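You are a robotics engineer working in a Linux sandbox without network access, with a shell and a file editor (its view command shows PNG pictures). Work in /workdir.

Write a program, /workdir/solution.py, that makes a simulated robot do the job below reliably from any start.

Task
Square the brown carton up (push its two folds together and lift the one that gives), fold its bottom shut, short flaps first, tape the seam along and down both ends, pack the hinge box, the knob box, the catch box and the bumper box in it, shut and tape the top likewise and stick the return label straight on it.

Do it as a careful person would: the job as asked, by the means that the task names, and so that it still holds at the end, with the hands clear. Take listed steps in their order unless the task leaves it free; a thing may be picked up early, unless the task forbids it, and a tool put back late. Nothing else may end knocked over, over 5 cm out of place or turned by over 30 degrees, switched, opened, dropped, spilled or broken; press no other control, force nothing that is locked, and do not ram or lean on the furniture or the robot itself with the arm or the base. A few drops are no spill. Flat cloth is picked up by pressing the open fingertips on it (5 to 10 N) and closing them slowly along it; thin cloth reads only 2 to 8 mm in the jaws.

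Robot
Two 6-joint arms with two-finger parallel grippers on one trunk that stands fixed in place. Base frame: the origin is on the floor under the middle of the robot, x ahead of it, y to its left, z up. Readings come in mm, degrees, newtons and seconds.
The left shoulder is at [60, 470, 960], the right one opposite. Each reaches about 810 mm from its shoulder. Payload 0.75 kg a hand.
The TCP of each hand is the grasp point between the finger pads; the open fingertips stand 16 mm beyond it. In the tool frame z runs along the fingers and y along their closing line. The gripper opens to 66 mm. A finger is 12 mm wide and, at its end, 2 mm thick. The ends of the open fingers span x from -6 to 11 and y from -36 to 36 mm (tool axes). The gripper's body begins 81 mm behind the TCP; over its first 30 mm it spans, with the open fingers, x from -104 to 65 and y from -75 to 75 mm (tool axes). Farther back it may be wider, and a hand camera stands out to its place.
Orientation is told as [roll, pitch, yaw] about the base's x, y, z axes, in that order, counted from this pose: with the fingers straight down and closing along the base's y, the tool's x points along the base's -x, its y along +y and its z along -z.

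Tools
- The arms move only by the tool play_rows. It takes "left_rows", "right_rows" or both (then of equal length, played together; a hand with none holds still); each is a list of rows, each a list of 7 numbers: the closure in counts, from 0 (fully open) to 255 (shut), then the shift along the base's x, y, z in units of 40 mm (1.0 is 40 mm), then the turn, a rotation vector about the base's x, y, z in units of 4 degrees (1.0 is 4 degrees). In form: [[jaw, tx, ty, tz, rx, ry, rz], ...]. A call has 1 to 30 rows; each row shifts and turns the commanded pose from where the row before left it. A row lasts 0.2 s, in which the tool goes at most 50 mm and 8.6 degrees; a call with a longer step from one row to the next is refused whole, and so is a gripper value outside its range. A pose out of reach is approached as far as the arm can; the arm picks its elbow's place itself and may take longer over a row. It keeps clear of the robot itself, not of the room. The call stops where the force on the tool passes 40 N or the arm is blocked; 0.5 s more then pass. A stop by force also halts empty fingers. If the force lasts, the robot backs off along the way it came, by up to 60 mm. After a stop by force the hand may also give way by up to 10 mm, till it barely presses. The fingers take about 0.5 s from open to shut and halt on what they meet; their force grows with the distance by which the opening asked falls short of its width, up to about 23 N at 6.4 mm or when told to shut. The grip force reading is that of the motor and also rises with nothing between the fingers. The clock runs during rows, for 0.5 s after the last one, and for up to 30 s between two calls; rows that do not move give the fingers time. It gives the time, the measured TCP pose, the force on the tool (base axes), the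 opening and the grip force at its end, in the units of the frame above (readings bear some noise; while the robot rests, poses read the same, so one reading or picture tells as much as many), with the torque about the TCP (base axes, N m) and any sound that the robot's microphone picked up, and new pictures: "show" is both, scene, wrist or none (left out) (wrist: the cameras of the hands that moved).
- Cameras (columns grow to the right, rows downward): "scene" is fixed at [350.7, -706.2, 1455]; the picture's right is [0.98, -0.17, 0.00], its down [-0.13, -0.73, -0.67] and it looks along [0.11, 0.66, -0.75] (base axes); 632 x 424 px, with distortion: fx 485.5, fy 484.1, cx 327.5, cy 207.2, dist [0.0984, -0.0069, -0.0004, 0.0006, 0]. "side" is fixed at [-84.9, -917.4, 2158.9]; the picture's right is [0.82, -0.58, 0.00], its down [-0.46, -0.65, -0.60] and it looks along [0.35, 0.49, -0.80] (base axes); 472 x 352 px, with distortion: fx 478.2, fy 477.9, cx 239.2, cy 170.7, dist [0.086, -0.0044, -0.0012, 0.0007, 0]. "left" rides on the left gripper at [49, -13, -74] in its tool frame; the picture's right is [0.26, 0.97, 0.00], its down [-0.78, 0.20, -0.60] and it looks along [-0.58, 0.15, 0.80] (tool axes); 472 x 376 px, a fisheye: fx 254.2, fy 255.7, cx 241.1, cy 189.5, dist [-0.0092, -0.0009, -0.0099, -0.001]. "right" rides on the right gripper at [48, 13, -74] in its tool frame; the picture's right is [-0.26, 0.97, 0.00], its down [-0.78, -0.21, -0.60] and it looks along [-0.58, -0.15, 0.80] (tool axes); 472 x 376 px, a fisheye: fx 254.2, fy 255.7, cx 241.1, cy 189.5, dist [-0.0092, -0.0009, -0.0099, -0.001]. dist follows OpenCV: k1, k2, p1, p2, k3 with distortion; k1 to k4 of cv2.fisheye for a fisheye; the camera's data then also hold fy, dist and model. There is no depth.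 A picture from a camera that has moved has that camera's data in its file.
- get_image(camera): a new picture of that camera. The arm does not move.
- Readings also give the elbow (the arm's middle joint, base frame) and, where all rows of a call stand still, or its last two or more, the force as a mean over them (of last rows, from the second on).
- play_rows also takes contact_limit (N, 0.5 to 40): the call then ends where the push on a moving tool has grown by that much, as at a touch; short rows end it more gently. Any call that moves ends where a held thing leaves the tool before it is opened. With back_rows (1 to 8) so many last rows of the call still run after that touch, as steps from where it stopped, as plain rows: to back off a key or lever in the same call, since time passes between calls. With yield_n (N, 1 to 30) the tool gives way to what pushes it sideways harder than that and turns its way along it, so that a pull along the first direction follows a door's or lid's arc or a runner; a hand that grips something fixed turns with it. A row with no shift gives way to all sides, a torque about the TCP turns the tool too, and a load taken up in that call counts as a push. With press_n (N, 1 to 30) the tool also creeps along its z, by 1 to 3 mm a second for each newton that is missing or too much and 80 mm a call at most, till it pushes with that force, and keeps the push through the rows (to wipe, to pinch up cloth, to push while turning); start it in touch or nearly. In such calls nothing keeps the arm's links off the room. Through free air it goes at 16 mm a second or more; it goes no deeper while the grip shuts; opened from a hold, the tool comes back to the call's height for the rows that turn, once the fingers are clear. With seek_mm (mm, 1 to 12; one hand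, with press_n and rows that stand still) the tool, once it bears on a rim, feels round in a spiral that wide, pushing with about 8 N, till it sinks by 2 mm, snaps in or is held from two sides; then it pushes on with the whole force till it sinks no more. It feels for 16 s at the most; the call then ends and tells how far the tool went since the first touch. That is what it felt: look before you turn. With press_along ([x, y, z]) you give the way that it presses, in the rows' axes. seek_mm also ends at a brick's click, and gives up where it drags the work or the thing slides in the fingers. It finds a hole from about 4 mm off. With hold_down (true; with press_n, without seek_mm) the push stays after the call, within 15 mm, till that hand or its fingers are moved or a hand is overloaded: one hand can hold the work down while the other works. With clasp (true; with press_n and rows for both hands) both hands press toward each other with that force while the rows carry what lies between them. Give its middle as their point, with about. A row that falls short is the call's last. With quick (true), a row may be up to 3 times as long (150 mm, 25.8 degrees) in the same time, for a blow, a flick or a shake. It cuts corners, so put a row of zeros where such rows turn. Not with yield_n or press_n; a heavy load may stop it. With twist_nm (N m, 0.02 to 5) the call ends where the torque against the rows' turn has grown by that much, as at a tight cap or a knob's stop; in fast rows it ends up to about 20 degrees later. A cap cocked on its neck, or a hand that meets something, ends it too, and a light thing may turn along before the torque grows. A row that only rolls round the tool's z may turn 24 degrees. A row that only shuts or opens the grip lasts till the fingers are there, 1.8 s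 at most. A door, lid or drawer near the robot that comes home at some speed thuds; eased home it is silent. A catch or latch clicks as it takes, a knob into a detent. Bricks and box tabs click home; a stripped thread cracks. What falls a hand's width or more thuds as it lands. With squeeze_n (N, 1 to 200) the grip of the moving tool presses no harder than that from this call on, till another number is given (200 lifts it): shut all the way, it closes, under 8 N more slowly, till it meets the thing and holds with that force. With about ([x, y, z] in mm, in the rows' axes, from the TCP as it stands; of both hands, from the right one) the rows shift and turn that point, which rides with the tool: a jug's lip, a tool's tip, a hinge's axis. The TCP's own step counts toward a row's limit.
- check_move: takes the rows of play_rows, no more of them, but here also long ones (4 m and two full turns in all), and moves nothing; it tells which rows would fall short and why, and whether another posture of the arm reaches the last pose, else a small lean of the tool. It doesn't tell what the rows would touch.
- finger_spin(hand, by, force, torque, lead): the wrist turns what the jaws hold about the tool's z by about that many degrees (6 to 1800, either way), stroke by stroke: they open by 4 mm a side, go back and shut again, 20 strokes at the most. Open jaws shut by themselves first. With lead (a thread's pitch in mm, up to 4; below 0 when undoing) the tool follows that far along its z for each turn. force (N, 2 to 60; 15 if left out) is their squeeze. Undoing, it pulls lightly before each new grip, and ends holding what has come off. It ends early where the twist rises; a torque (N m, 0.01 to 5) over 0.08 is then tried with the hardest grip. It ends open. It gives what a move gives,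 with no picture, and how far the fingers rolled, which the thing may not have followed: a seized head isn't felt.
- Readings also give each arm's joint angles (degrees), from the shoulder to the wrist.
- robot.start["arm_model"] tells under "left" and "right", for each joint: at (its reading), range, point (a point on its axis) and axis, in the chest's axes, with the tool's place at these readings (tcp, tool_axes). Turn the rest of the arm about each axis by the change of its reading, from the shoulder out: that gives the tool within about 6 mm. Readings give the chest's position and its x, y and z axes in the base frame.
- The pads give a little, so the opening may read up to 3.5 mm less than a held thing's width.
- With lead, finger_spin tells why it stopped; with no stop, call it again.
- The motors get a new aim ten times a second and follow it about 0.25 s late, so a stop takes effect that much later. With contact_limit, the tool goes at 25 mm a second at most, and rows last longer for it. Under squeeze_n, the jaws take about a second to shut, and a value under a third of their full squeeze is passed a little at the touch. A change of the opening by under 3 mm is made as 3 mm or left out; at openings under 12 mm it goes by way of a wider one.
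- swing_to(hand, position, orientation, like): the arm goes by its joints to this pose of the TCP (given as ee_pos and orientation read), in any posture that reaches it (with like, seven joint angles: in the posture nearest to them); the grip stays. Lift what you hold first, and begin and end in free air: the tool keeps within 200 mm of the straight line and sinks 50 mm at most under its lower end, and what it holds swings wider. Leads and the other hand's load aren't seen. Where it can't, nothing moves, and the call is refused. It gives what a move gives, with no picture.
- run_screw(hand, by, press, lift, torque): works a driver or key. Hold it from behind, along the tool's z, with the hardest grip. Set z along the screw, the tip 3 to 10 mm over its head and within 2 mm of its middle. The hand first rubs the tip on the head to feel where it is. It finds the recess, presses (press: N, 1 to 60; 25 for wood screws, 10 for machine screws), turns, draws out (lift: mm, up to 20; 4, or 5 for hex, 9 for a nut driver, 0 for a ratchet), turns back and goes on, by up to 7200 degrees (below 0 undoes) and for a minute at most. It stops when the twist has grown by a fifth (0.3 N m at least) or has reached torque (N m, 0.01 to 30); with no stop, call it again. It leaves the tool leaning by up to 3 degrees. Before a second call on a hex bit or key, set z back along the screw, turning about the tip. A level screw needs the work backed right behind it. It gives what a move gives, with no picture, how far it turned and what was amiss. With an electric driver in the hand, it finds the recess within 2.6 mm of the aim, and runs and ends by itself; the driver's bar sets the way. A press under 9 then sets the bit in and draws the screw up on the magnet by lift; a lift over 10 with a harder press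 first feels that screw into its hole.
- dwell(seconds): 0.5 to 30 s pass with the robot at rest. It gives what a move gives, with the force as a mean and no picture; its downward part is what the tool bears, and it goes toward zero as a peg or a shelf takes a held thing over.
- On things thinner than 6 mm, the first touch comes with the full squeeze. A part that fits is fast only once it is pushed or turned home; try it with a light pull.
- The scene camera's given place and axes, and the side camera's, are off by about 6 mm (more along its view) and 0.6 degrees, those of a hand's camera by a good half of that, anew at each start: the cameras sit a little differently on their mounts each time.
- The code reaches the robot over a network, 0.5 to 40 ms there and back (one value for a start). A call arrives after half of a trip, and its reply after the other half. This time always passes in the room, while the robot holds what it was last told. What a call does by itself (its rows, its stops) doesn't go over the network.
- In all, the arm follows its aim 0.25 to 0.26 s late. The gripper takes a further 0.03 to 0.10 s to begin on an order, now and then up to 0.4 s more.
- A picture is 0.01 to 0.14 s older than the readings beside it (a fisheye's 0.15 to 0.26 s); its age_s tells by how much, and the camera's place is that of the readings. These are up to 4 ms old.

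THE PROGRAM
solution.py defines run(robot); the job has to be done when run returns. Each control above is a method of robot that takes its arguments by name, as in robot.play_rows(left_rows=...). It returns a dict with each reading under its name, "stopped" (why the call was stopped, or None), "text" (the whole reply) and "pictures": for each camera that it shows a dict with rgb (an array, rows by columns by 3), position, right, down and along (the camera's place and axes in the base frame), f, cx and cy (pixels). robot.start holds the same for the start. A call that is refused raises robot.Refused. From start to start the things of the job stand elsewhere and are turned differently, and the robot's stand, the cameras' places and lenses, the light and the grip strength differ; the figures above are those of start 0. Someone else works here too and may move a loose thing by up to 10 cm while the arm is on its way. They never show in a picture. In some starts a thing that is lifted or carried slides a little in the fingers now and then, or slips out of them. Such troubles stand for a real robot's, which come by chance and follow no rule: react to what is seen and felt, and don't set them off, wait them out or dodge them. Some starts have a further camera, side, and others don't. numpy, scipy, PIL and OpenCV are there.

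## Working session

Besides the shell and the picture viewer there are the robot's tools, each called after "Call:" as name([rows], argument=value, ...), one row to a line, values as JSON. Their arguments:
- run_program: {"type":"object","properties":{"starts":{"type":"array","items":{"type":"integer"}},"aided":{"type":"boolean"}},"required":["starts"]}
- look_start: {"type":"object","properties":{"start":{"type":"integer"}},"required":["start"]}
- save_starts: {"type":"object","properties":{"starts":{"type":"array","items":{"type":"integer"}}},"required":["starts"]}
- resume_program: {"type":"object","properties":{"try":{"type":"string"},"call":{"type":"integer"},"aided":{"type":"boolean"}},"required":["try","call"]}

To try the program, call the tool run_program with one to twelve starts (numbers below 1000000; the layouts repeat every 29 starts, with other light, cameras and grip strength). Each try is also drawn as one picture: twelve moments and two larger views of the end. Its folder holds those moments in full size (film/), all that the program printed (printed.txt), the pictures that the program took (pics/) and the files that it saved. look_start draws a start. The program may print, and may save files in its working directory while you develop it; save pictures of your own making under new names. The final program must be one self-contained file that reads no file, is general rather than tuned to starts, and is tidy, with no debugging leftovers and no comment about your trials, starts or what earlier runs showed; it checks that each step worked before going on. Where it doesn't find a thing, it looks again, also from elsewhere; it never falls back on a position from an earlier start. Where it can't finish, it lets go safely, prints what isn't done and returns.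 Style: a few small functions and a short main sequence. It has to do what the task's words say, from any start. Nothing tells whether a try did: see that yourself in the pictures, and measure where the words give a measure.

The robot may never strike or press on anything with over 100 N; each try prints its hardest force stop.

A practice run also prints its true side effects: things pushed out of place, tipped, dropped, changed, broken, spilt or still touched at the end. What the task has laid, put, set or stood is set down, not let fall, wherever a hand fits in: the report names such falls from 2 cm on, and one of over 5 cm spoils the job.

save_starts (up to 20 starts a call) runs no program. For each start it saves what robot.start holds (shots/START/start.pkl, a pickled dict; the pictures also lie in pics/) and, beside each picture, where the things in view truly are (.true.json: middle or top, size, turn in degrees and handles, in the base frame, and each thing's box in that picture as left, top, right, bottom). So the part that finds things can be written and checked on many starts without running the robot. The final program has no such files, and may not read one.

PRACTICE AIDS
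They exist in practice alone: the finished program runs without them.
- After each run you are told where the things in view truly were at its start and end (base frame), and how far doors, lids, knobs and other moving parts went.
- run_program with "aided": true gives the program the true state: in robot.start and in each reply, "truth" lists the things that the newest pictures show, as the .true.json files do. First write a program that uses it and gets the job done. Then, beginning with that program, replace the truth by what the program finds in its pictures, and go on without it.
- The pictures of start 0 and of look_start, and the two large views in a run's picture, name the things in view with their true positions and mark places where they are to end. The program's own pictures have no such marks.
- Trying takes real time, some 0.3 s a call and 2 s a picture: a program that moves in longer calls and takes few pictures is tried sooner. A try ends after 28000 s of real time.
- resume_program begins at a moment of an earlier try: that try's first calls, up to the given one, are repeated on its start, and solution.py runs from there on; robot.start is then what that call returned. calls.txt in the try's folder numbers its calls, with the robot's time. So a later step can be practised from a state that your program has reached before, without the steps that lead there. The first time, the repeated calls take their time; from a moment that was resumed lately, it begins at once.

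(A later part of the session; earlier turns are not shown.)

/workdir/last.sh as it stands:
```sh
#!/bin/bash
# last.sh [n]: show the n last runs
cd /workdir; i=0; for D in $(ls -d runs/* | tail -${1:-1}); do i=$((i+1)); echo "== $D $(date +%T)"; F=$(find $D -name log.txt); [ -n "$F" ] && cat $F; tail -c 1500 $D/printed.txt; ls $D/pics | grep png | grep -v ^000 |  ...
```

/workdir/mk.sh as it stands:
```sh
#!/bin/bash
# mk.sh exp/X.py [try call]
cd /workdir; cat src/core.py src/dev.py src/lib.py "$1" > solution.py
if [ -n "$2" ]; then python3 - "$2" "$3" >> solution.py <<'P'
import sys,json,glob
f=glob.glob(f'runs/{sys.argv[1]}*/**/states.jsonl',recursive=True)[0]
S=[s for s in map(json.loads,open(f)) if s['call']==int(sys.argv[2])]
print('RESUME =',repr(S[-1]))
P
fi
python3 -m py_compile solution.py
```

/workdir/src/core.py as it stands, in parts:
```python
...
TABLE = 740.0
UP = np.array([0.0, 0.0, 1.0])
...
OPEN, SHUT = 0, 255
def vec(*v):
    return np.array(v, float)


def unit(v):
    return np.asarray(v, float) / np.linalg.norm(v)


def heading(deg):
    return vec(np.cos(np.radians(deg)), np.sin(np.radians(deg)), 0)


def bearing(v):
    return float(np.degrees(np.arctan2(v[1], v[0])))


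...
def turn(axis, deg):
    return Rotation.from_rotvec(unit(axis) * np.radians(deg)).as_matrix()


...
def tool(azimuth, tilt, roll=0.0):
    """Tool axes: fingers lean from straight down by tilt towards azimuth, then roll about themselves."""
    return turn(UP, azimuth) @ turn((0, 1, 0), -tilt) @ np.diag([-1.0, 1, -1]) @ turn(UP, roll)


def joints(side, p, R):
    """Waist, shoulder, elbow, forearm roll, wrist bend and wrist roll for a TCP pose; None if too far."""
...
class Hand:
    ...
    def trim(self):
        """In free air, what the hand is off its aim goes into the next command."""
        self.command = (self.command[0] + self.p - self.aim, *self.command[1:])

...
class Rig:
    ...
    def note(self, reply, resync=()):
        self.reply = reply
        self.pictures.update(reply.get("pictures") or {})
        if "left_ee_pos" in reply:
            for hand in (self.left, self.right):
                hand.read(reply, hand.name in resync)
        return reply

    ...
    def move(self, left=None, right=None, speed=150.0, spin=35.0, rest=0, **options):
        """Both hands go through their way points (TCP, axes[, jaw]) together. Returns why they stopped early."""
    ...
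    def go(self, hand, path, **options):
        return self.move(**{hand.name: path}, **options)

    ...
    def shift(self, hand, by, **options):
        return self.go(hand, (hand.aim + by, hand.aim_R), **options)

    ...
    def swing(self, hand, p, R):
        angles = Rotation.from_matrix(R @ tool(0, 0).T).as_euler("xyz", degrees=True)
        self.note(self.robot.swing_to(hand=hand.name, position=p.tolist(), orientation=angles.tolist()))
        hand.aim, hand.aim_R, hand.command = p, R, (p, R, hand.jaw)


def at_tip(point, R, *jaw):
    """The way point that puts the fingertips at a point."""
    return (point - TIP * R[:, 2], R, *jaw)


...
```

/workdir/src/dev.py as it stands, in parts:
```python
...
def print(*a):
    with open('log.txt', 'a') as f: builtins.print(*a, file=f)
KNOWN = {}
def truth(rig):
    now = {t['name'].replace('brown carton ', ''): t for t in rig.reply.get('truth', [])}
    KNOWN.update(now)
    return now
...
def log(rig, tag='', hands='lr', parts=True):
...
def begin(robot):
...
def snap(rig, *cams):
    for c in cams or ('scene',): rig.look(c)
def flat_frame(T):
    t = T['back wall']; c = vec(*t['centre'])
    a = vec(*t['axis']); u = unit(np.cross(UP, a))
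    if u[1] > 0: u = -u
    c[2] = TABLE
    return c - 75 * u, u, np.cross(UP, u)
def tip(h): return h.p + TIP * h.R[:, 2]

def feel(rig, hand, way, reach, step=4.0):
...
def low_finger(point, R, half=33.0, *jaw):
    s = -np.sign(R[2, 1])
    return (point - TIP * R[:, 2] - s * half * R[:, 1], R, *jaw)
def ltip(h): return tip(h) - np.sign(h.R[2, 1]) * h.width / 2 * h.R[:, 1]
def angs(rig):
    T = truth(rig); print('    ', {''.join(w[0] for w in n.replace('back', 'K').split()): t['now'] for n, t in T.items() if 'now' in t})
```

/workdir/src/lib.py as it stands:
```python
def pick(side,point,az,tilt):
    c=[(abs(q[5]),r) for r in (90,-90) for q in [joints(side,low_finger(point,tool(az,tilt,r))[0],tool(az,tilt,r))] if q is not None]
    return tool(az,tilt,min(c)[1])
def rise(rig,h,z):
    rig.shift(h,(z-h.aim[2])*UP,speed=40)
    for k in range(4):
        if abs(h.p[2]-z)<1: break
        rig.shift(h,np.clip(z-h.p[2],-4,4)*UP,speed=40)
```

Call:
resume_program(try="019_start14", call=33, aided=true)

```text
start 14: the program ran to its end; ended at 222 s after 32 calls; force stops 0; side effects: none; picture: runs/022_start14/film.png
truly, at the start (base frame, mm): brown carton middle [458.0, -8.0, 742.0], turned -94.0 degrees; hinge box middle [306.0, 136.0, 755.0], turned -89.0 degrees; brown carton inside top [413.0, -4.0, 818.0], turned -94.0 degrees; knob box middle [482.0, 251.0, 760.0], turned -111.0 degrees; catch box middle [328.0, 253.0, 754.0], turned -74.0 degrees; bumper box middle [385.0, 160.0, 752.0], turned -125.0 degrees; return label middle [610.0, 182.0, 815.0], turned -94.0 degrees; brown carton front bottom flap middle [369.0, -1.0, 742.0], turned to 0.0 degrees (shut 90.0, open 0.0); brown carton left bottom flap middle [376.0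, 34.0, 748.0], turned to 0.0 degrees (shut 90.0, open 0.0); brown carton back bottom flap middle [358.0, -150.0, 751.0], turned to 0.0 degrees (shut 90.0, open 0.0); brown carton left wall middle [460.0, 27.0, 748.0], turned to 2.0 degrees (shut 90.0, open 0.0); brown carton back wall middle [446.0, -157.0, 751.0], turned to 178.0 degrees (shut 90.0, open 0.0); brown carton left top flap middle [545.0, 21.0, 748.0], turned to 0.0 degrees (shut 90.0, open 0.0); brown carton front top flap middle [546.0, -14.0, 742.0], turned to 0.0 degrees (shut 90.0, open 0.0); brown carton back top flap middle [535.0, -164.0, 751.0], turned to 0.0 degrees (shut 90.0, open 0.0); label feeder middle [636.0, 181.0, 777.0], turned -94.0 degrees
truly, at the end (base frame, mm): brown carton middle [475.0, -22.0, 742.0], turned -100.0 degrees; hinge box middle [306.0, 136.0, 755.0], turned -89.0 degrees; brown carton inside top [431.0, -14.0, 819.0], turned -100.0 degrees; knob box middle [482.0, 251.0, 760.0], turned -111.0 degrees; catch box middle [328.0, 253.0, 754.0], turned -74.0 degrees; bumper box middle [386.0, 162.0, 752.0], turned -124.0 degrees; return label middle [610.0, 183.0, 815.0], turned -94.0 degrees; brown carton back bottom flap middle [385.0, -20.0, 895.0], turned to -0.2 degrees (shut 90.0, open 0.0); brown carton right bottom flap middle [371.0, -123.0, 818.0], turned to 1.4 degrees (shut 90.0, open 0.0); brown carton right wall middle [454.0, -139.0, 818.0], turned to 84.5 degrees (shut 90.0, open 0.0); brown carton front bottom flap middle [388.0, -6.0, 742.0], turned to -0.0 degrees (shut 90.0, open 0.0); brown carton left bottom flap middle [410.0, 96.0, 819.0], turned to 0.3 degrees (shut 90.0, open 0.0); brown carton right top flap middle [538.0, -154.0, 818.0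], turned to -0.0 degrees (shut 90.0, open 0.0); brown carton back wall middle [473.0, -36.0, 895.0], turned to 95.5 degrees (shut 90.0, open 0.0); brown carton left wall middle [493.0, 81.0, 819.0], turned to 84.5 degrees (shut 90.0, open 0.0); blue tape gun middle [475.0, -443.0, 769.0], turned -9.0 degrees
truly, parts that move: brown carton front bottom flap turns from 90 (shut) to 0 (open) degrees: 0 at the start, -0.6 to 0.5 on the way, -0 at the end; brown carton left bottom flap turns from 90 (shut) to 0 (open) degrees: 0 at the start, -0.2 to 0.3 on the way, 0.3 at the end; brown carton back bottom flap turns from 90 (shut) to 0 (open) degrees: 0 at the start, -0.3 to 0 on the way, -0.2 at the end; brown carton left wall turns from 90 (shut) to 0 (open) degrees: 2 at the start, 2 to 111.1 on the way, 84.5 at the end; brown carton back wall turns from 90 (shut) to 0 (open) degrees: 178 at the start, 50.2 to 178 on the way, 95.5 at the end; brown carton left top flap turns from 90 (shut) to 0 (open) degrees: 0 at the start, 0 to 0 on the way, 0 at the end; brown carton front top flap turns from 90 (shut) to 0 (open) degrees: 0 at the start, 0 to 0.2 on the way, 0.1 at the end; brown carton back top flap turns from 90 (shut) to 0 (open) degrees: 0 at the start, -6.7 to 0 on the way, -2.5 at the end
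```

```bash
cd /workdir && ./last.sh 1
```

```text
== runs/022_start14 18:49:54
[go] #35 r: tip 398,-222,795 e -1,0,3 F -3,-1,2 w0 | lw=39 carton:479,-9,742 y-95 inside:434,-5,819 y-95
[110] #36 r: tip 419,-76,854 e 1,-3,-1 F -4,-5,2 w0 | rw=111 carton:479,-9,742 y-95 inside:434,-5,818 y-95
[off] #37 r: tip 400,-223,793 e 1,-1,1 F 0,0,2 w0 | lw=48 carton:479,-9,742 y-95 inside:434,-5,818 y-95
[dwell] #38 lw=48 carton:479,-9,742 y-95 inside:434,-5,818 y-95
[110] #39 r: tip 417,-76,855 e -0,-3,1 F -4,-4,2 w0 | lw=111 carton:479,-9,742 y-95 inside:434,-5,818 y-95
[held 3] #40 rw=111 carton:479,-9,742 y-95 inside:434,-5,818 y-95
[off] #41 r: tip 399,-223,793 e 0,-1,0 F 2,-0,2 w0 | lw=58 carton:479,-9,742 y-95 inside:434,-5,818 y-95
[dwell] #42 lw=58 carton:479,-9,742 y-95 inside:434,-5,818 y-95
[110] #43 r: tip 416,-76,854 e -1,-3,-1 F -4,-5,2 w0 | rw=111 carton:479,-9,742 y-95 inside:435,-5,818 y-95
[held 10] #44 rw=112 carton:479,-9,742 y-95 inside:435,-5,818 y-95
[off] #45 r: tip 398,-222,793 e -1,1,-0 F 2,2,2 w0 | lw=62 carton:479,-9,742 y-95 inside:435,-5,818 y-95
[dwell] #46 lw=62 carton:479,-9,742 y-95 inside:435,-5,818 y-95
[110] #47 r: tip 418,-76,853 e 1,-2,-1 F -4,-4,2 w0 | rw=112 carton:479,-9,742 y-95 inside:435,-5,818 y-95
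[held 30] #48 rw=112 carton:479,-9,742 y-95 inside:435,-6,818 y-95
[off] #49 r: tip 398,-223,791 e -1,-1,-1 F 1,2,1 w0 | lw=63 carton:479,-9,742 y-95 inside:435,-6,818 y-95
[dwell] #50 lw=63 carton:479,-10,742 y-95 inside:435,-6,818 y-95
[122] #51 r: tip 414,-53,840 e -6,-2,-4 F -8,-10,4 w0 | Ktf=-7 rbf=4 rw=125 carton:477,-14,744 y-97 t1 inside:432,-9,820 y-97
[off] #52 r: tip 398,-222,790 e -1,0,-2 F 1,1,2 w0 | lw=68 carton:477,-14,742 y-97 inside:433,-9,818 y-97
[dwell] #53 lw=68 carton:477,-14,742 y-97 inside:433,-9,818 y-97
[122] #54 r: tip 415,-55,841 e -5,-4,-3 F -7,-9,4 w0 | Ktf=-4 rbf=3 rw=126 carton:476,-18,744 y-98 t1 inside:430,-11,820 y-98
[held 10] #55 Ktf=-4 rbf=3 rw=128 carton:476,-19,746 y-98 t2 inside:430,-12,821 y-98
[off] #56 r: tip 397,-221,790 e -2,2,-2 F 2,1,2 w0 | lw=81 carton:476,-19,742 y-98 inside:432,-12,819 y-98
[dwell] #57 lw=81 carton:476,-19,742 y-98 inside:432,-12,819 y-98
[122] #58 r: tip 416,-54,838 e -4,-2,-6 F -8,-9,2 w0 | Ktf=-3 rbf=2 rw=128 carton:475,-22,744 y-99 t1 inside:430,-14,820 y-99
[held 30] #59 Ktf=-2 rbf=2 rw=130 carton:476,-22,746 y-100 t2 inside:429,-14,821 y-100
[off] #60 r: tip 396,-221,791 e -4,1,-1 F 2,1,3 w0 | lw=85 carton:476,-23,742 y-100 inside:432,-15,819 y-100
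[dwell] #61 lw=85 carton:476,-23,742 y-100 inside:432,-15,819 y-100
[dwell] #62 lw=85 carton:476,-23,742 y-100 inside:432,-15,818 y-100
[free] #64 l: tip 315,-12,841 e 1,-2,2 F 2,-7,-2 w0 | r: tip 393,-222,788 e -6,-0,-4 F -0,0,0 w0 | lw=84 carton:475,-22,742 y-100 inside:431,-14,819 y-100
087_scene 
```

```bash
cd /workdir && cat >> src/lib.py <<'E'
def axes(z, y):
    z = unit(z); y = unit(y - (y @ z) * z)
    return np.column_stack([np.cross(y, z), y, z])
def square(rig, lean):
    L,R=rig.left,rig.right
    c,u,v=flat_frame(truth(rig)); au=bearing(u); lf=c-185*u; W=-62
    P=lambda s,w,z: lf+s*u+w*v+z*UP
    S=lambda p: ((p-lf)@np.array([u,v,UP]).T).round(1).tolist()
    RL=tool(au+90,43,90); RL=turn(RL[:,1],lean)@RL
    if RL[:,2]@u<0: RL=turn(RL[:,1],-2*lean)@RL
    RR=pick('right',P(385,W,0),au+180-20,40)
    print(joints('left',at_tip(P(125,-137,0),RL)[0],RL))
    rig.swing(R,*low_finger(P(386,W,120),RR)); rig.swing(L,*at_tip(P(125,-137,120),RL))
    rig.move(left=at_tip(P(125,-137,22),RL,SHUT),right=low_finger(P(386,W,15),RR)); L.trim(); R.trim()
    rig.move(left=at_tip(P(125,-137,15),RL),right=low_finger(P(386,W,8),RR))
    feel(rig,L,-UP,33,3); feel(rig,R,-UP,30,3); print(S(tip(L)),S(ltip(R)))
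    z=R.p[2]; rise(rig,R,z+2); height=6.5
    z0=L.p[2]; rise(rig,L,z0+height)
    for k in range(3):
        rig.shift(L,(-113-(tip(L)-lf)@v)/(3-k)*v+0.7*(z0+height-L.p[2])*UP,speed=40); print('in',S(tip(L)),round(L.p[2]-z0,1))
    rig.shift(L,(-height-2)*UP,speed=30); print('pressed',S(tip(L)),round(L.p[2]-z0,1)); log(rig,'','l')
    c,u,v=flat_frame(truth(rig)); lf=c-185*u
    for k in range(3):
        rig.shift(R,(360-(ltip(R)-lf)@u)/(3-k)*u+0.7*(z+2-R.p[2])*UP,speed=40)
    arc=lambda a,r=142: low_finger(P(218+r*np.cos(np.radians(a)),W,2+r*np.sin(np.radians(a))),RR)
    rig.move(right=[arc(12),arc(25)],speed=50); log(rig,'25')
    if truth(rig).get('left wall',{}).get('now',20)<8: return False
    rig.move(right=[arc(a) for a in range(30,136,7)],speed=100); log(rig,'135')
    rig.note(rig.robot.dwell(seconds=12)); log(rig,'held')
    rig.move(right=[low_finger(P(200,W,165),RR),low_finger(P(300,W,175),RR)]); log(rig,'off')
    rig.go(L,[(L.aim+15*UP-10*v,L.aim_R),(L.aim-25*v+110*UP,L.aim_R)]); log(rig,'free')
    return True
def body(rig):
    """centre of the four walls and the carton's axes (length, towards top, across)"""
    T=truth(rig); t=KNOWN['brown carton']; 
    return vec(*t['centre']),t
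def quarter(rig, c, u, reach, final, c1, u1, squeeze=12, gam=40):
    """c: middle of the walls; clasp `reach` nearer the robot; turn; set down with middle at c1"""
    L,R=rig.left,rig.right
    def pose(h,mid,u,a,gap):
        v=np.cross(UP,u); s=-1 if h is L else 1
        e=turn(u,a)@unit(UP-v); z=-(s*u*np.cos(np.radians(gam))+e*np.sin(np.radians(gam)))
        Rm=axes(z,-s*np.cross(u,e)*-1)
        if Rm[:,0]@e>0: Rm=Rm@turn(UP,180)
        return at_tip(mid+s*(110+gap)*u,Rm,SHUT)
    v=np.cross(UP,u); sg=np.sign(np.cross(u,-v)@UP)
    g0=c-reach*v; g1=c1+reach*UP
    both=lambda mids: dict(left=[pose(L,*m) for m in mids],right=[pose(R,*m) for m in mids])
    for h in (L,R): print(joints(h.name,*pose(h,g0,u,0,0)[:2]),joints(h.name,*pose(h,g1,u1,sg*90,0)[:2]))
    rig.move(**both([(g0+110*UP,u,0,60),(g0,u,0,25)])); L.trim(); R.trim(); log(rig,'beside')
    rig.move(**both([(g0,u,0,-squeeze)]),speed=40); log(rig,'clasped')
    top=max(g0[2],g1[2],TABLE+final)+15
    way=[]
    for k in np.linspace(0,1,7)[1:]:
        g=g0+(g1-g0)*k; g[2]=g0[2]+(top-g0[2])*min(1,np.sin(k*np.pi/2*1.4) if k<1/1.4 else 1)
        way.append((g,unit(u+(u1-u)*k),sg*90*k,-squeeze))
    rig.move(**both(way[:3]),speed=80,spin=25); log(rig,'half')
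    rig.move(**both(way[3:]),speed=80,spin=25); log(rig,'turned')
    rig.move(**both([(g1-2*UP,u1,sg*90,-squeeze)]),speed=50); log(rig,'down')
    rig.move(**both([(g1-2*UP,u1,sg*90,25)]),speed=50)
    rig.move(**both([(g1+120*UP,u1,sg*45,70)])); log(rig,'let go')
E
cat > exp/e6.py <<'E'
def run(robot):
    rig=begin(robot); L,R=rig.left,rig.right
    if not square(rig,20): return
    c,t=body(rig); u=heading(t['yaw']); c[2]=TABLE+77
    u1=heading(-90)
    quarter(rig,c,u,35,179,vec(400,min(c[1],-60),TABLE+127),u1); snap(rig,'scene'); log(rig); angs(rig)
E
./mk.sh exp/e6.py
```

```text
(no output)
```

Call:
run_program(starts=[6,20], aided=true)

```text
start 6: the program ran to its end; ended at 58 s after 45 calls; force stops 0; side effects: none; picture: runs/023_start6/film.png
truly, at the start (base frame, mm): brown carton middle [493.0, -78.0, 742.0], turned -79.0 degrees; hinge box middle [391.0, 192.0, 755.0], turned 93.0 degrees; brown carton inside top [450.0, -86.0, 818.0], turned -79.0 degrees; knob box middle [530.0, 343.0, 760.0], turned -116.0 degrees; catch box middle [477.0, 127.0, 754.0], turned 36.0 degrees; bumper box middle [597.0, 144.0, 752.0], turned -108.0 degrees; return label middle [637.0, 261.0, 815.0], turned -75.0 degrees; brown carton front bottom flap middle [406.0, -94.0, 742.0], turned to 0.0 degrees (shut 90.0, open 0.0); brown carton left bottom flap middle [404.0, -59.0, 748.0], turned to 0.0 degrees (shut 90.0, open 0.0); brown carton back bottom flap middle [434.0, -242.0, 751.0], turned to 0.0 degrees (shut 90.0, open 0.0); label feeder middle [663.0, 268.0, 777.0], turned -75.0 degrees; brown carton right bottom flap middle [444.0, -275.0, 744.0], turned to -0.0 degrees (shut 90.0, open 0.0); brown carton left wall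 middle [487.0, -43.0, 748.0], turned to 2.0 degrees (shut 90.0, open 0.0); brown carton back wall middle [521.0, -225.0, 751.0], turned to 178.0 degrees (shut 90.0, open 0.0); brown carton right wall middle [528.0, -260.0, 744.0], turned to 2.0 degrees (shut 90.0, open 0.0); brown carton left top flap middle [570.0, -28.0, 748.0], turned to 0.0 degrees (shut 90.0, open 0.0)
truly, at the end (base frame, mm): brown carton middle [534.0, -54.0, 742.0], turned -98.0 degrees; hinge box middle [391.0, 192.0, 755.0], turned 93.0 degrees; brown carton inside top [490.0, -49.0, 818.0], turned -98.0 degrees; knob box middle [530.0, 343.0, 760.0], turned -116.0 degrees; catch box middle [477.0, 127.0, 754.0], turned 36.0 degrees; bumper box middle [597.0, 144.0, 752.0], turned -108.0 degrees; return label middle [637.0, 261.0, 815.0], turned -75.0 degrees; brown carton left bottom flap middle [463.0, 57.0, 818.0], turned to 0.8 degrees (shut 90.0, open 0.0); brown carton back bottom flap middle [443.0, -63.0, 893.0], turned to 1.5 degrees (shut 90.0, open 0.0); brown carton right wall middle [518.0, -176.0, 818.0], turned to 82.0 degrees (shut 90.0, open 0.0); brown carton right bottom flap middle [434.0, -163.0, 818.0], turned to 1.4 degrees (shut 90.0, open 0.0); brown carton left wall middle [548.0, 46.0, 818.0], turned to 82.0 degrees (shut 90.0, open 0.0); brown carton back wall middle [532.0, -75.0, 894.0], turned to 98.0 degrees (shut 90.0, open 0.0); brown carton right top flap middle [602.0, -187.0, 818.0], turned to -0.0 degrees (shut 90.0, open 0.0); brown carton front bottom flap middle [446.0, -43.0, 742.0], turned to 0.0 degrees (shut 90.0, open 0.0); brown carton back top flap middle [620.0, -87.0, 894.0], turned to 0.0 degrees (shut 90.0, open 0.0)
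truly, parts that move: brown carton front bottom flap turns from 90 (shut) to 0 (open) degrees: 0 at the start, -1.6 to 0 on the way, 0 at the end; brown carton left bottom flap turns from 90 (shut) to 0 (open) degrees: 0 at the start, 0 to 0.9 on the way, 0.8 at the end; brown carton back bottom flap turns from 90 (shut) to 0 (open) degrees: 0 at the start, -4.5 to 1.5 on the way, 1.5 at the end; brown carton right bottom flap turns from 90 (shut) to 0 (open) degrees: -0 at the start, -0 to 3.6 on the way, 1.4 at the end; brown carton left wall turns from 90 (shut) to 0 (open) degrees: 2 at the start, 2 to 134.6 on the way, 82 at the end; brown carton back wall turns from 90 (shut) to 0 (open) degrees: 178 at the start, 45.4 to 178 on the way, 98 at the end; brown carton right wall turns from 90 (shut) to 0 (open) degrees: 2 at the start, 2 to 134.6 on the way, 82 at the end; brown carton left top flap turns from 90 (shut) to 0 (open) degrees: 0 at the start, 0 to 0 on the way, 0 at the end

start 20: the program crashed; ended at 40 s after 25 calls; force stops 0; side effects: none; picture: runs/023_start20/film.png
truly, at the start (base frame, mm): hinge box middle [400.0, 75.0, 755.0], turned 4.0 degrees; brown carton inside top [455.0, -135.0, 818.0], turned -90.0 degrees; knob box middle [371.0, 194.0, 760.0], turned 13.0 degrees; catch box middle [525.0, 44.0, 754.0], turned 118.0 degrees; bumper box middle [507.0, 203.0, 752.0], turned 85.0 degrees; return label middle [620.0, 155.0, 815.0], turned -90.0 degrees; brown carton front bottom flap middle [411.0, -135.0, 742.0], turned to 0.0 degrees (shut 90.0, open 0.0); brown carton left bottom flap middle [415.0, -100.0, 748.0], turned to 0.0 degrees (shut 90.0, open 0.0); brown carton back bottom flap middle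 [411.0, -285.0, 751.0], turned to 0.0 degrees (shut 90.0, open 0.0); brown carton left wall middle [500.0, -100.0, 748.0], turned to 2.0 degrees (shut 90.0, open 0.0); brown carton back wall middle [500.0, -285.0, 751.0], turned to 178.0 degrees (shut 90.0, open 0.0); brown carton left top flap middle [585.0, -100.0, 748.0], turned to 0.0 degrees (shut 90.0, open 0.0); brown carton front top flap middle [589.0, -135.0, 742.0], turned to 0.0 degrees (shut 90.0, open 0.0); brown carton back top flap middle [589.0, -285.0, 751.0], turned to 0.0 degrees (shut 90.0, open 0.0); label feeder middle [646.0, 155.0, 777.0], turned -90.0 degrees
truly, at the end (base frame, mm): brown carton middle [513.0, -127.0, 742.0], turned -90.0 degrees; hinge box middle [400.0, 75.0, 755.0], turned 4.0 degrees; brown carton inside top [469.0, -127.0, 819.0], turned -90.0 degrees; knob box middle [371.0, 194.0, 760.0], turned 13.0 degrees; catch box middle [526.0, 53.0, 754.0], turned 118.0 degrees; bumper box middle [507.0, 203.0, 752.0], turned 85.0 degrees; return label middle [620.0, 155.0, 815.0], turned -90.0 degrees; brown carton back bottom flap middle [425.0, -123.0, 897.0], turned to -1.2 degrees (shut 90.0, open 0.0); brown carton right bottom flap middle [429.0, -236.0, 819.0], turned to 1.5 degrees (shut 90.0, open 0.0); brown carton front bottom flap middle [424.0, -127.0, 742.0], turned to -0.4 degrees (shut 90.0, open 0.0); brown carton left bottom flap middle [428.0, -14.0, 819.0], turned to 0.8 degrees (shut 90.0, open 0.0); brown carton right wall middle [514.0, -236.0, 819.0], turned to 91.6 degrees (shut 90.0, open 0.0); brown carton back wall middle [514.0, -123.0, 896.0], turned to 88.4 degrees (shut 90.0, open 0.0); brown carton left wall middle [513.0, -13.0, 819.0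], turned to 91.6 degrees (shut 90.0, open 0.0); brown carton right top flap middle [599.0, -236.0, 818.0], turned to -0.0 degrees (shut 90.0, open 0.0); brown carton back top flap middle [602.0, -122.0, 895.0], turned to 0.0 degrees (shut 90.0, open 0.0)
truly, parts that move: brown carton front bottom flap turns from 90 (shut) to 0 (open) degrees: 0 at the start, -2.4 to 0 on the way, -0.4 at the end; brown carton left bottom flap turns from 90 (shut) to 0 (open) degrees: 0 at the start, 0 to 0.8 on the way, 0.8 at the end; brown carton back bottom flap turns from 90 (shut) to 0 (open) degrees: 0 at the start, -3.5 to 0 on the way, -1.2 at the end; brown carton left wall turns from 90 (shut) to 0 (open) degrees: 2 at the start, 2 to 134.9 on the way, 91.6 at the end; brown carton back wall turns from 90 (shut) to 0 (open) degrees: 178 at the start, 45.1 to 178 on the way, 88.4 at the end; brown carton left top flap turns from 90 (shut) to 0 (open) degrees: 0 at the start, 0 to 0 on the way, -0 at the end; brown carton front top flap turns from 90 (shut) to 0 (open) degrees: 0 at the start, 0 to 1 on the way, 1 at the end; brown carton back top flap turns from 90 (shut) to 0 (open) degrees: 0 at the start, 0 to 0 on the way, 0 at the end
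Traceback (most recent call last):
  File "solution.py", line 348, in run
    c,t=body(rig); u=heading(t['yaw']); c[2]=TABLE+77
        ~~~~^^^^^
  File "solution.py", line 318, in body
    T=truth(rig); t=KNOWN['brown carton'];
                    ~~~~~^^^^^^^^^^^^^^^^
KeyError: 'brown carton'
```

```bash
cd /workdir && ./last.sh 2
```

```text
== runs/023_start20 18:58:41
[-73.  68.  48.  52.  41.  -9.]
[128.1, -137.4, 3.6] [385.8, -62.1, 5.6]
in [125.5, -127.3, 12.2] 8.5
in [126.7, -121.4, 10.3] 6.6
in [126.9, -115.2, 10.1] 6.4
pressed [129.1, -113.2, 6.7] 2.9
[] #17 l: tip 387,-154,747 e 0,-4,6 F -2,4,5 w0 | lw=2 inside:465,-136,819 y-92
[25] #21 l: tip 388,-154,747 e 2,-4,6 F -1,1,5 w0 | r: tip 451,-353,819 e 1,-5,-4 F 0,-1,-6 w66 | lw=21 inside:467,-135,820 y-91
[135] #22 l: tip 391,-153,747 e 4,-3,6 F -0,0,4 w0 | r: tip 456,-122,864 e -1,-3,0 F -6,-5,4 w66 | Kbf=-3 fbf=-2 lw=134 inside:470,-128,820 y-89
[held] #23 l: tip 391,-153,747 e 4,-3,6 F -1,3,5 w0 | r: tip 457,-121,863 e 0,-2,-0 F -4,-3,2 w66 | Kbf=-4 fbf=-2 lw=135 inside:470,-127,820 y-89
[off] #24 l: tip 391,-153,747 e 4,-3,6 F -0,1,6 w0 | r: tip 453,-304,934 e 2,-2,-2 F 5,1,-2 w66 | lw=92 inside:469,-128,819 y-89
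[free] #25 l: tip 362,-151,850 e 1,-1,-1 F 3,-12,-3 w0 | r: tip 452,-304,934 e 1,-2,-3 F 5,1,-2 w66 | lw=92 inside:469,-127,819 y-90
Traceback (most recent call last):
  File "solution.py", line 348, in run
    c,t=body(rig); u=heading(t['yaw']); c[2]=TABLE+77
        ~~~~^^^^^
  File "solution.py", line 318, in body
    T=truth(rig); t=KNOWN['brown carton'];
                    ~~~~~^^^^^^^^^^^^^^^^
KeyError: 'brown carton'

== runs/023_start6 18:58:41
[-74.  65.  54.  56.  47. -21.]
[125.4, -136.2, 3.9] [386.2, -59.1, -5.8]
in [124.1, -127.8, 14.0] 10.0
in [125.1, -121.6, 11.0] 7.0
in [125.2, -113.5, 10.5] 6.5
pressed [126.4, -112.5, 7.0] 3.0
[] #29 l: tip 386,-114,747 e 1,-1,6 F -3,8,7 w0 | lw=2 carton:504,-79,742 y-81 inside:460,-86,818 y-81
[25] #33 l: tip 387,-114,747 e 1,-2,6 F -4,7,6 w0 | r: tip 486,-304,819 e 3,-7,-4 F 3,-1,-5 w66 | lw=27 carton:504,-78,742 y-81 inside:460,-85,819 y-81
[135] #34 l: tip 389,-114,747 e 3,-1,6 F -2,6,5 w0 | r: tip 452,-72,867 e 3,-1,3 F -5,-5,5 w66 | Kbf=-4 lw=134 rbf=4 carton:506,-75,742 y-80 inside:462,-83,819 y-80
[held] #35 l: tip 389,-114,747 e 4,-2,6 F -2,4,5 w0 | r: tip 452,-71,866 e 4,-0,3 F -3,-3,4 w66 | Kbf=-4 fbf=-2 lw=135 rbf=4 carton:506,-75,742 y-80 t1 inside:463,-83,820 y-80
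[off] #36 l: tip 389,-114,747 e 4,-2,6 F -1,2,5 w0 | r: tip 479,-251,934 e 3,-0,-2 F 6,1,-2 w66 | lw=91 carton:506,-75,742 y-80 inside:462,-83,819 y-80
[free] #37 l: tip 361,-117,850 e -0,-1,-0 F 0,-0,-4 w0 | r: tip 478,-251,934 e 2,-0,-2 F 5,2,-2 w66 | lw=91 carton:506,-75,742 y-80 inside:462,-83,819 y-80
[ -48.   37.  108. -178.   28. -129.] [-32.  43.  75. -66.  77.  62.]
[ 16.  35. 114. 107.  49. 161.] [ 15.  33.  94.  59.  85. -77.]
  #38 left hand out of reach, approached as far as the arm can row 19 (row 19: joint 4 at its end (1 is at the shoulder); short by 11.0 mm and 2.0 degrees)
[beside] #38 l: tip 434,67,920 e 0,0,0 F 4,-4,-2 w0 | r: tip 503,-247,928 e 0,0,0 F -3,-1,2 w0 | lw=91 carton:533,-54,742 y-97 inside:489,-49,819 y-97
  #39 right hand out of reach, approached as far as the arm can row 5 (row 5: joint 6 at its end (1 is at the shoulder); short by 7.0 mm and 1.0 degrees)
[clasped] #39 l: tip 437,51,896 e 0,0,0 F -3,4,3 w0 | r: tip 501,-231,898 e 0,0,0 F 1,-1,2 w0 | lw=86 carton:534,-54,742 y-98 inside:490,-49,818 y-98
  #40 left hand out of reach, approached as far as the arm can row 1 (row 1: joint 4 at its end (1 is at the shoulder); short by 12.0 mm and 3.0 degrees)
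[half] #40 l: tip 438,51,894 e 0,0,0 F -3,4,3 w0 | r: tip 493,-219,885 e 0,0,0 F -3,-0,1 w0 | lw=84 carton:534,-54,742 y-98 inside:490,-49,818 y-98
  #41 left hand out of reach, approached as far as the arm can row 1 (row 1: joint 4 at its end (1 is at the shoulder); short by 7.0 mm and 3.0 degrees)
[turned] #41 l: tip 437,49,893 e 0,0,0 F -1,2,-2 w0 | r: tip 490,-218,883 e 0,0,0 F -1,-0,-3 w0 | lw=83 carton:534,-54,742 y-98 inside:490,-49,818 y-98
  #42 left hand out of reach, approached as far as the arm can row 1 (row 1: joint 4 at its end (1 is at the shoulder); short by 8.0 mm and 5.0 degrees)
[down] #42 l: tip 438,48,891 e 0,0,0 F -0,1,-2 w0 | r: tip 486,-212,890 e 0,0,0 F -0,0,-3 w0 | lw=82 carton:534,-54,742 y-98 inside:490,-49,818 y-98
  #43 left hand out of reach, approached as far as the arm can row 1 (row 1: joint 4 at its end (1 is at the shoulder); short by 8.0 mm and 5.0 degrees)
  #44 left hand out of reach, approached as far as the arm can row 1 (row 1: joint 4 at its end (1 is at the shoulder); short by 25.0 mm and 5.0 degrees)
[let go] #44 l: tip 435,47,895 e 0,0,0 F -0,-0,-4 w0 | r: tip 473,-214,921 e 0,0,0 F 6,2,-2 w0 | lw=82 carton:534,-54,742 y-98 inside:490,-49,818 y-98
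[] #45 l: tip 435,47,895 e 0,0,0 F -0,-0,-4 w0 | r: tip 473,-214,921 e 0,0,0 F 6,2,-2 w0 | lw=82 carton:534,-54,742 y-98 inside:490,-49,818 y-98
     {'lbf': 0.8, 'Kbf': 1.5, 'rw': 82.0, 'rbf': 1.4, 'lw': 82.0, 'Kw': 98.0, 'rtf': -0.0, 'fbf': 0.0, 'Ktf': 0.0}
054_scene 
```

```bash
cd /workdir; ls; cat mk.sh last.sh; cat src/core.py
```

```text
P
P1
P2
P3
P4
__pycache__
exp
geo.py
last.sh
mk.sh
mont.py
pics
runs
shots
solution.py
src
start0
t_fit.py
t_gun.py
t_id.py
t_id2.py
t_kin.py
t_lag.py
t_lay.py
t_truth.py
t_view.py
v
#!/bin/bash
# mk.sh exp/X.py [try call]
cd /workdir; cat src/core.py src/dev.py src/lib.py "$1" > solution.py
if [ -n "$2" ]; then python3 - "$2" "$3" >> solution.py <<'P'
import sys,json,glob
f=glob.glob(f'runs/{sys.argv[1]}*/**/states.jsonl',recursive=True)[0]
S=[s for s in map(json.loads,open(f)) if s['call']==int(sys.argv[2])]
print('RESUME =',repr(S[-1]))
P
fi
python3 -m py_compile solution.py
#!/bin/bash
# last.sh [n]: show the n last runs
cd /workdir; i=0; for D in $(ls -d runs/* | tail -${1:-1}); do i=$((i+1)); echo "== $D $(date +%T)"; F=$(find $D -name log.txt); [ -n "$F" ] && cat $F; tail -c 1500 $D/printed.txt; ls $D/pics | grep png | grep -v ^000 | sed 's/.png//' | tr '\n' ' '; echo; ln -sfn /workdir/$D/pics /workdir/P;  ln -sfn /workdir/$D/pics /workdir/P$i; done
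import time

import cv2
import numpy as np
from scipy.optimize import least_squares
from scipy.spatial.transform import Rotation

TABLE = 740.0
UP = np.array([0.0, 0.0, 1.0])
SIDES = ("left", "right")
SHOULDER = {"left": np.array([60.0, 470.0, 960.0]), "right": np.array([60.0, -470.0, 960.0])}
TIP = 16.0
OPEN, SHUT = 0, 255


def vec(*v):
    return np.array(v, float)


def unit(v):
    return np.asarray(v, float) / np.linalg.norm(v)


def heading(deg):
    return vec(np.cos(np.radians(deg)), np.sin(np.radians(deg)), 0)


def bearing(v):
    return float(np.degrees(np.arctan2(v[1], v[0])))


def wrap(deg, period=360.0):
    return (deg + period / 2) % period - period / 2


def turn(axis, deg):
    return Rotation.from_rotvec(unit(axis) * np.radians(deg)).as_matrix()


def rotvec(R):
    return Rotation.from_matrix(R).as_rotvec(degrees=True)


def tool(azimuth, tilt, roll=0.0):
    """Tool axes: fingers lean from straight down by tilt towards azimuth, then roll about themselves."""
    return turn(UP, azimuth) @ turn((0, 1, 0), -tilt) @ np.diag([-1.0, 1, -1]) @ turn(UP, roll)


def joints(side, p, R):
    """Waist, shoulder, elbow, forearm roll, wrist bend and wrist roll for a TCP pose; None if too far."""
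    w = p - 200 * R[:, 2] - SHOULDER[side]
    r, d = np.hypot(w[0], w[1]), np.linalg.norm(w)
    if d >= 605.5 or d < 60:
        return None
    upper = np.degrees(np.arctan2(r, w[2]) - np.arccos((305.9 ** 2 + d * d - 300.0 ** 2) / (2 * 305.9 * d)))
    fore = upper + 180 - np.degrees(np.arccos((305.9 ** 2 + 300.0 ** 2 - d * d) / (2 * 305.9 * 300)))
    M = tool(bearing(w), 180 - fore).T @ R
    a, b, c = Rotation.from_matrix(M).as_euler("ZYZ", degrees=True)
    return vec(bearing(w), upper - 11.3, fore - upper + 11.3, a, b, c)


class Hand:
    def __init__(self, name):
        self.name, self.jaw, self.drift = name, OPEN, np.zeros(3)

    def read(self, reply, resync):
        self.p = vec(*reply[self.name + "_ee_pos"])
        self.R = Rotation.from_euler("xyz", reply[self.name + "_orientation"], degrees=True).as_matrix() @ tool(0, 0)
        self.force = vec(*reply[self.name + "_contact_force"])
        self.width = reply[self.name + "_gripper_width"]
        if resync:
            self.aim, self.aim_R, self.drift = self.p, self.R, np.zeros(3)
            self.command = self.lead(self.p, self.R, self.jaw)

    def trim(self):
        """In free air, what the hand is off its aim goes into the next command."""
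        self.command = (self.command[0] + self.p - self.aim, *self.command[1:])

    def lead(self, p, R, jaw):
        """Makes the pose the hand's aim, and gives the command that allows for the joints' sag and friction."""
        before, q = joints(self.name, self.aim, self.aim_R), joints(self.name, p, R)
        self.aim, self.aim_R, self.jaw = p, R, jaw
        if before is None or q is None:
            return p, R, jaw
        self.drift = np.clip(self.drift + (q - before)[:3] / 0.15, -1, 1)
        load = 6.6 * np.sin(np.radians(q[1] + 11.3)) + 4.0 * np.sin(np.radians(q[1] + q[2]))
        q[:3] += vec(0.1, 0.28 + 0.06 * load, 0.42) * self.drift - vec(0, 0.25 + 0.11 * load, 0.45)
        return (*posed(self.name, q), jaw)


def between(a, b, share):
    return a[0] + share * (b[0] - a[0]), Rotation.from_rotvec(share * rotvec(b[1] @ a[1].T), degrees=True).as_matrix() @ a[1], b[2]


def split(poses, goals, length, angle):
    """Steps, the same number for every hand, from the poses to the goals."""
    n = max(max(np.linalg.norm(goals[h][0] - poses[h][0]) / length, np.linalg.norm(rotvec(goals[h][1] @ poses[h][1].T)) / angle)
            for h in goals)
    n = max(1, int(np.ceil(n)))
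    return [{h: between(poses[h], goals[h], k / n) for h in goals} for k in range(1, n + 1)]


class Rig:
    """The two arms, with the commanded poses kept track of."""

    def __init__(self, robot):
        self.robot = robot
        self.left, self.right = Hand("left"), Hand("right")
        self.pictures = {}
        self.note(robot.start, SIDES)

    def note(self, reply, resync=()):
        self.reply = reply
        self.pictures.update(reply.get("pictures") or {})
        if "left_ee_pos" in reply:
            for hand in (self.left, self.right):
                hand.read(reply, hand.name in resync)
        return reply

    def look(self, camera):
        return self.note(self.robot.get_image(camera=camera))["pictures"][camera]

    def move(self, left=None, right=None, speed=150.0, spin=35.0, rest=0, **options):
        """Both hands go through their way points (TCP, axes[, jaw]) together. Returns why they stopped early."""
        paths = {h: ([w] if isinstance(w, tuple) else w) for h, w in ((self.left, left), (self.right, right)) if w}
        steps = [{h: h.command for h in paths}]
        for i in range(max(map(len, paths.values()))):
            goals = {h: (*path[min(i, len(path) - 1)], h.jaw)[:3] for h, path in paths.items()}
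            for step in split({h: (h.aim, h.aim_R) for h in paths}, goals, 0.2 * speed, 0.2 * spin):
                steps += split(steps[-1], {h: h.lead(*step[h]) for h in paths}, 49.0, 8.4)
        steps += steps[-1:] * rest
        for first in range(0, len(steps) - 1, 30):
            part, rows = steps[first:first + 31], {}
            for h in paths:
                rows[h.name + "_rows"] = [[int(b[h][2]), *map(float, (b[h][0] - a[h][0]) / 40),
                                           *map(float, rotvec(b[h][1] @ a[h][1].T) / 4)] for a, b in zip(part, part[1:])]
                h.command = part[-1][h]
            reply = self.robot.play_rows(**rows, **options)
            stop = reply["stopped"] or ("out of reach" if "out of reach" in reply["text"] else None)
            self.note(reply, SIDES if stop else ())
            if stop:
                return stop
        return None

    def go(self, hand, path, **options):
        return self.move(**{hand.name: path}, **options)

    def settle(self, hand, p, R, within=2.0, tries=3):
        """Shifts the aim until the hand is read at the pose."""
        for _ in range(tries):
            miss, twist = p - hand.p, rotvec(R @ hand.R.T)
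            if np.linalg.norm(miss) < within and np.linalg.norm(twist) < within / 2:
                break
            self.go(hand, (hand.aim + np.clip(miss, -15, 15),
                           Rotation.from_rotvec(np.clip(twist, -5, 5), degrees=True).as_matrix() @ hand.aim_R))

    def shift(self, hand, by, **options):
        return self.go(hand, (hand.aim + by, hand.aim_R), **options)

    def grip(self, hand, jaw, **options):
        return self.go(hand, (hand.aim, hand.aim_R, jaw), rest=2, **options)

    def swing(self, hand, p, R):
        angles = Rotation.from_matrix(R @ tool(0, 0).T).as_euler("xyz", degrees=True)
        self.note(self.robot.swing_to(hand=hand.name, position=p.tolist(), orientation=angles.tolist()))
        hand.aim, hand.aim_R, hand.command = p, R, (p, R, hand.jaw)


def at_tip(point, R, *jaw):
    """The way point that puts the fingertips at a point."""
    return (point - TIP * R[:, 2], R, *jaw)


def posed(side, q):
    """The TCP pose for these joint angles."""
    h, upper, fore = heading(q[0]), np.radians(q[1] + 11.3), np.radians(q[1] + q[2])
    wrist = SHOULDER[side] + 305.9 * (np.sin(upper) * h + np.cos(upper) * UP) + 300 * (np.sin(fore) * h + np.cos(fore) * UP)
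    R = tool(q[0], 180 - q[1] - q[2]) @ Rotation.from_euler("ZYZ", q[3:], degrees=True).as_matrix()
    return wrist + 200 * R[:, 2], R
```

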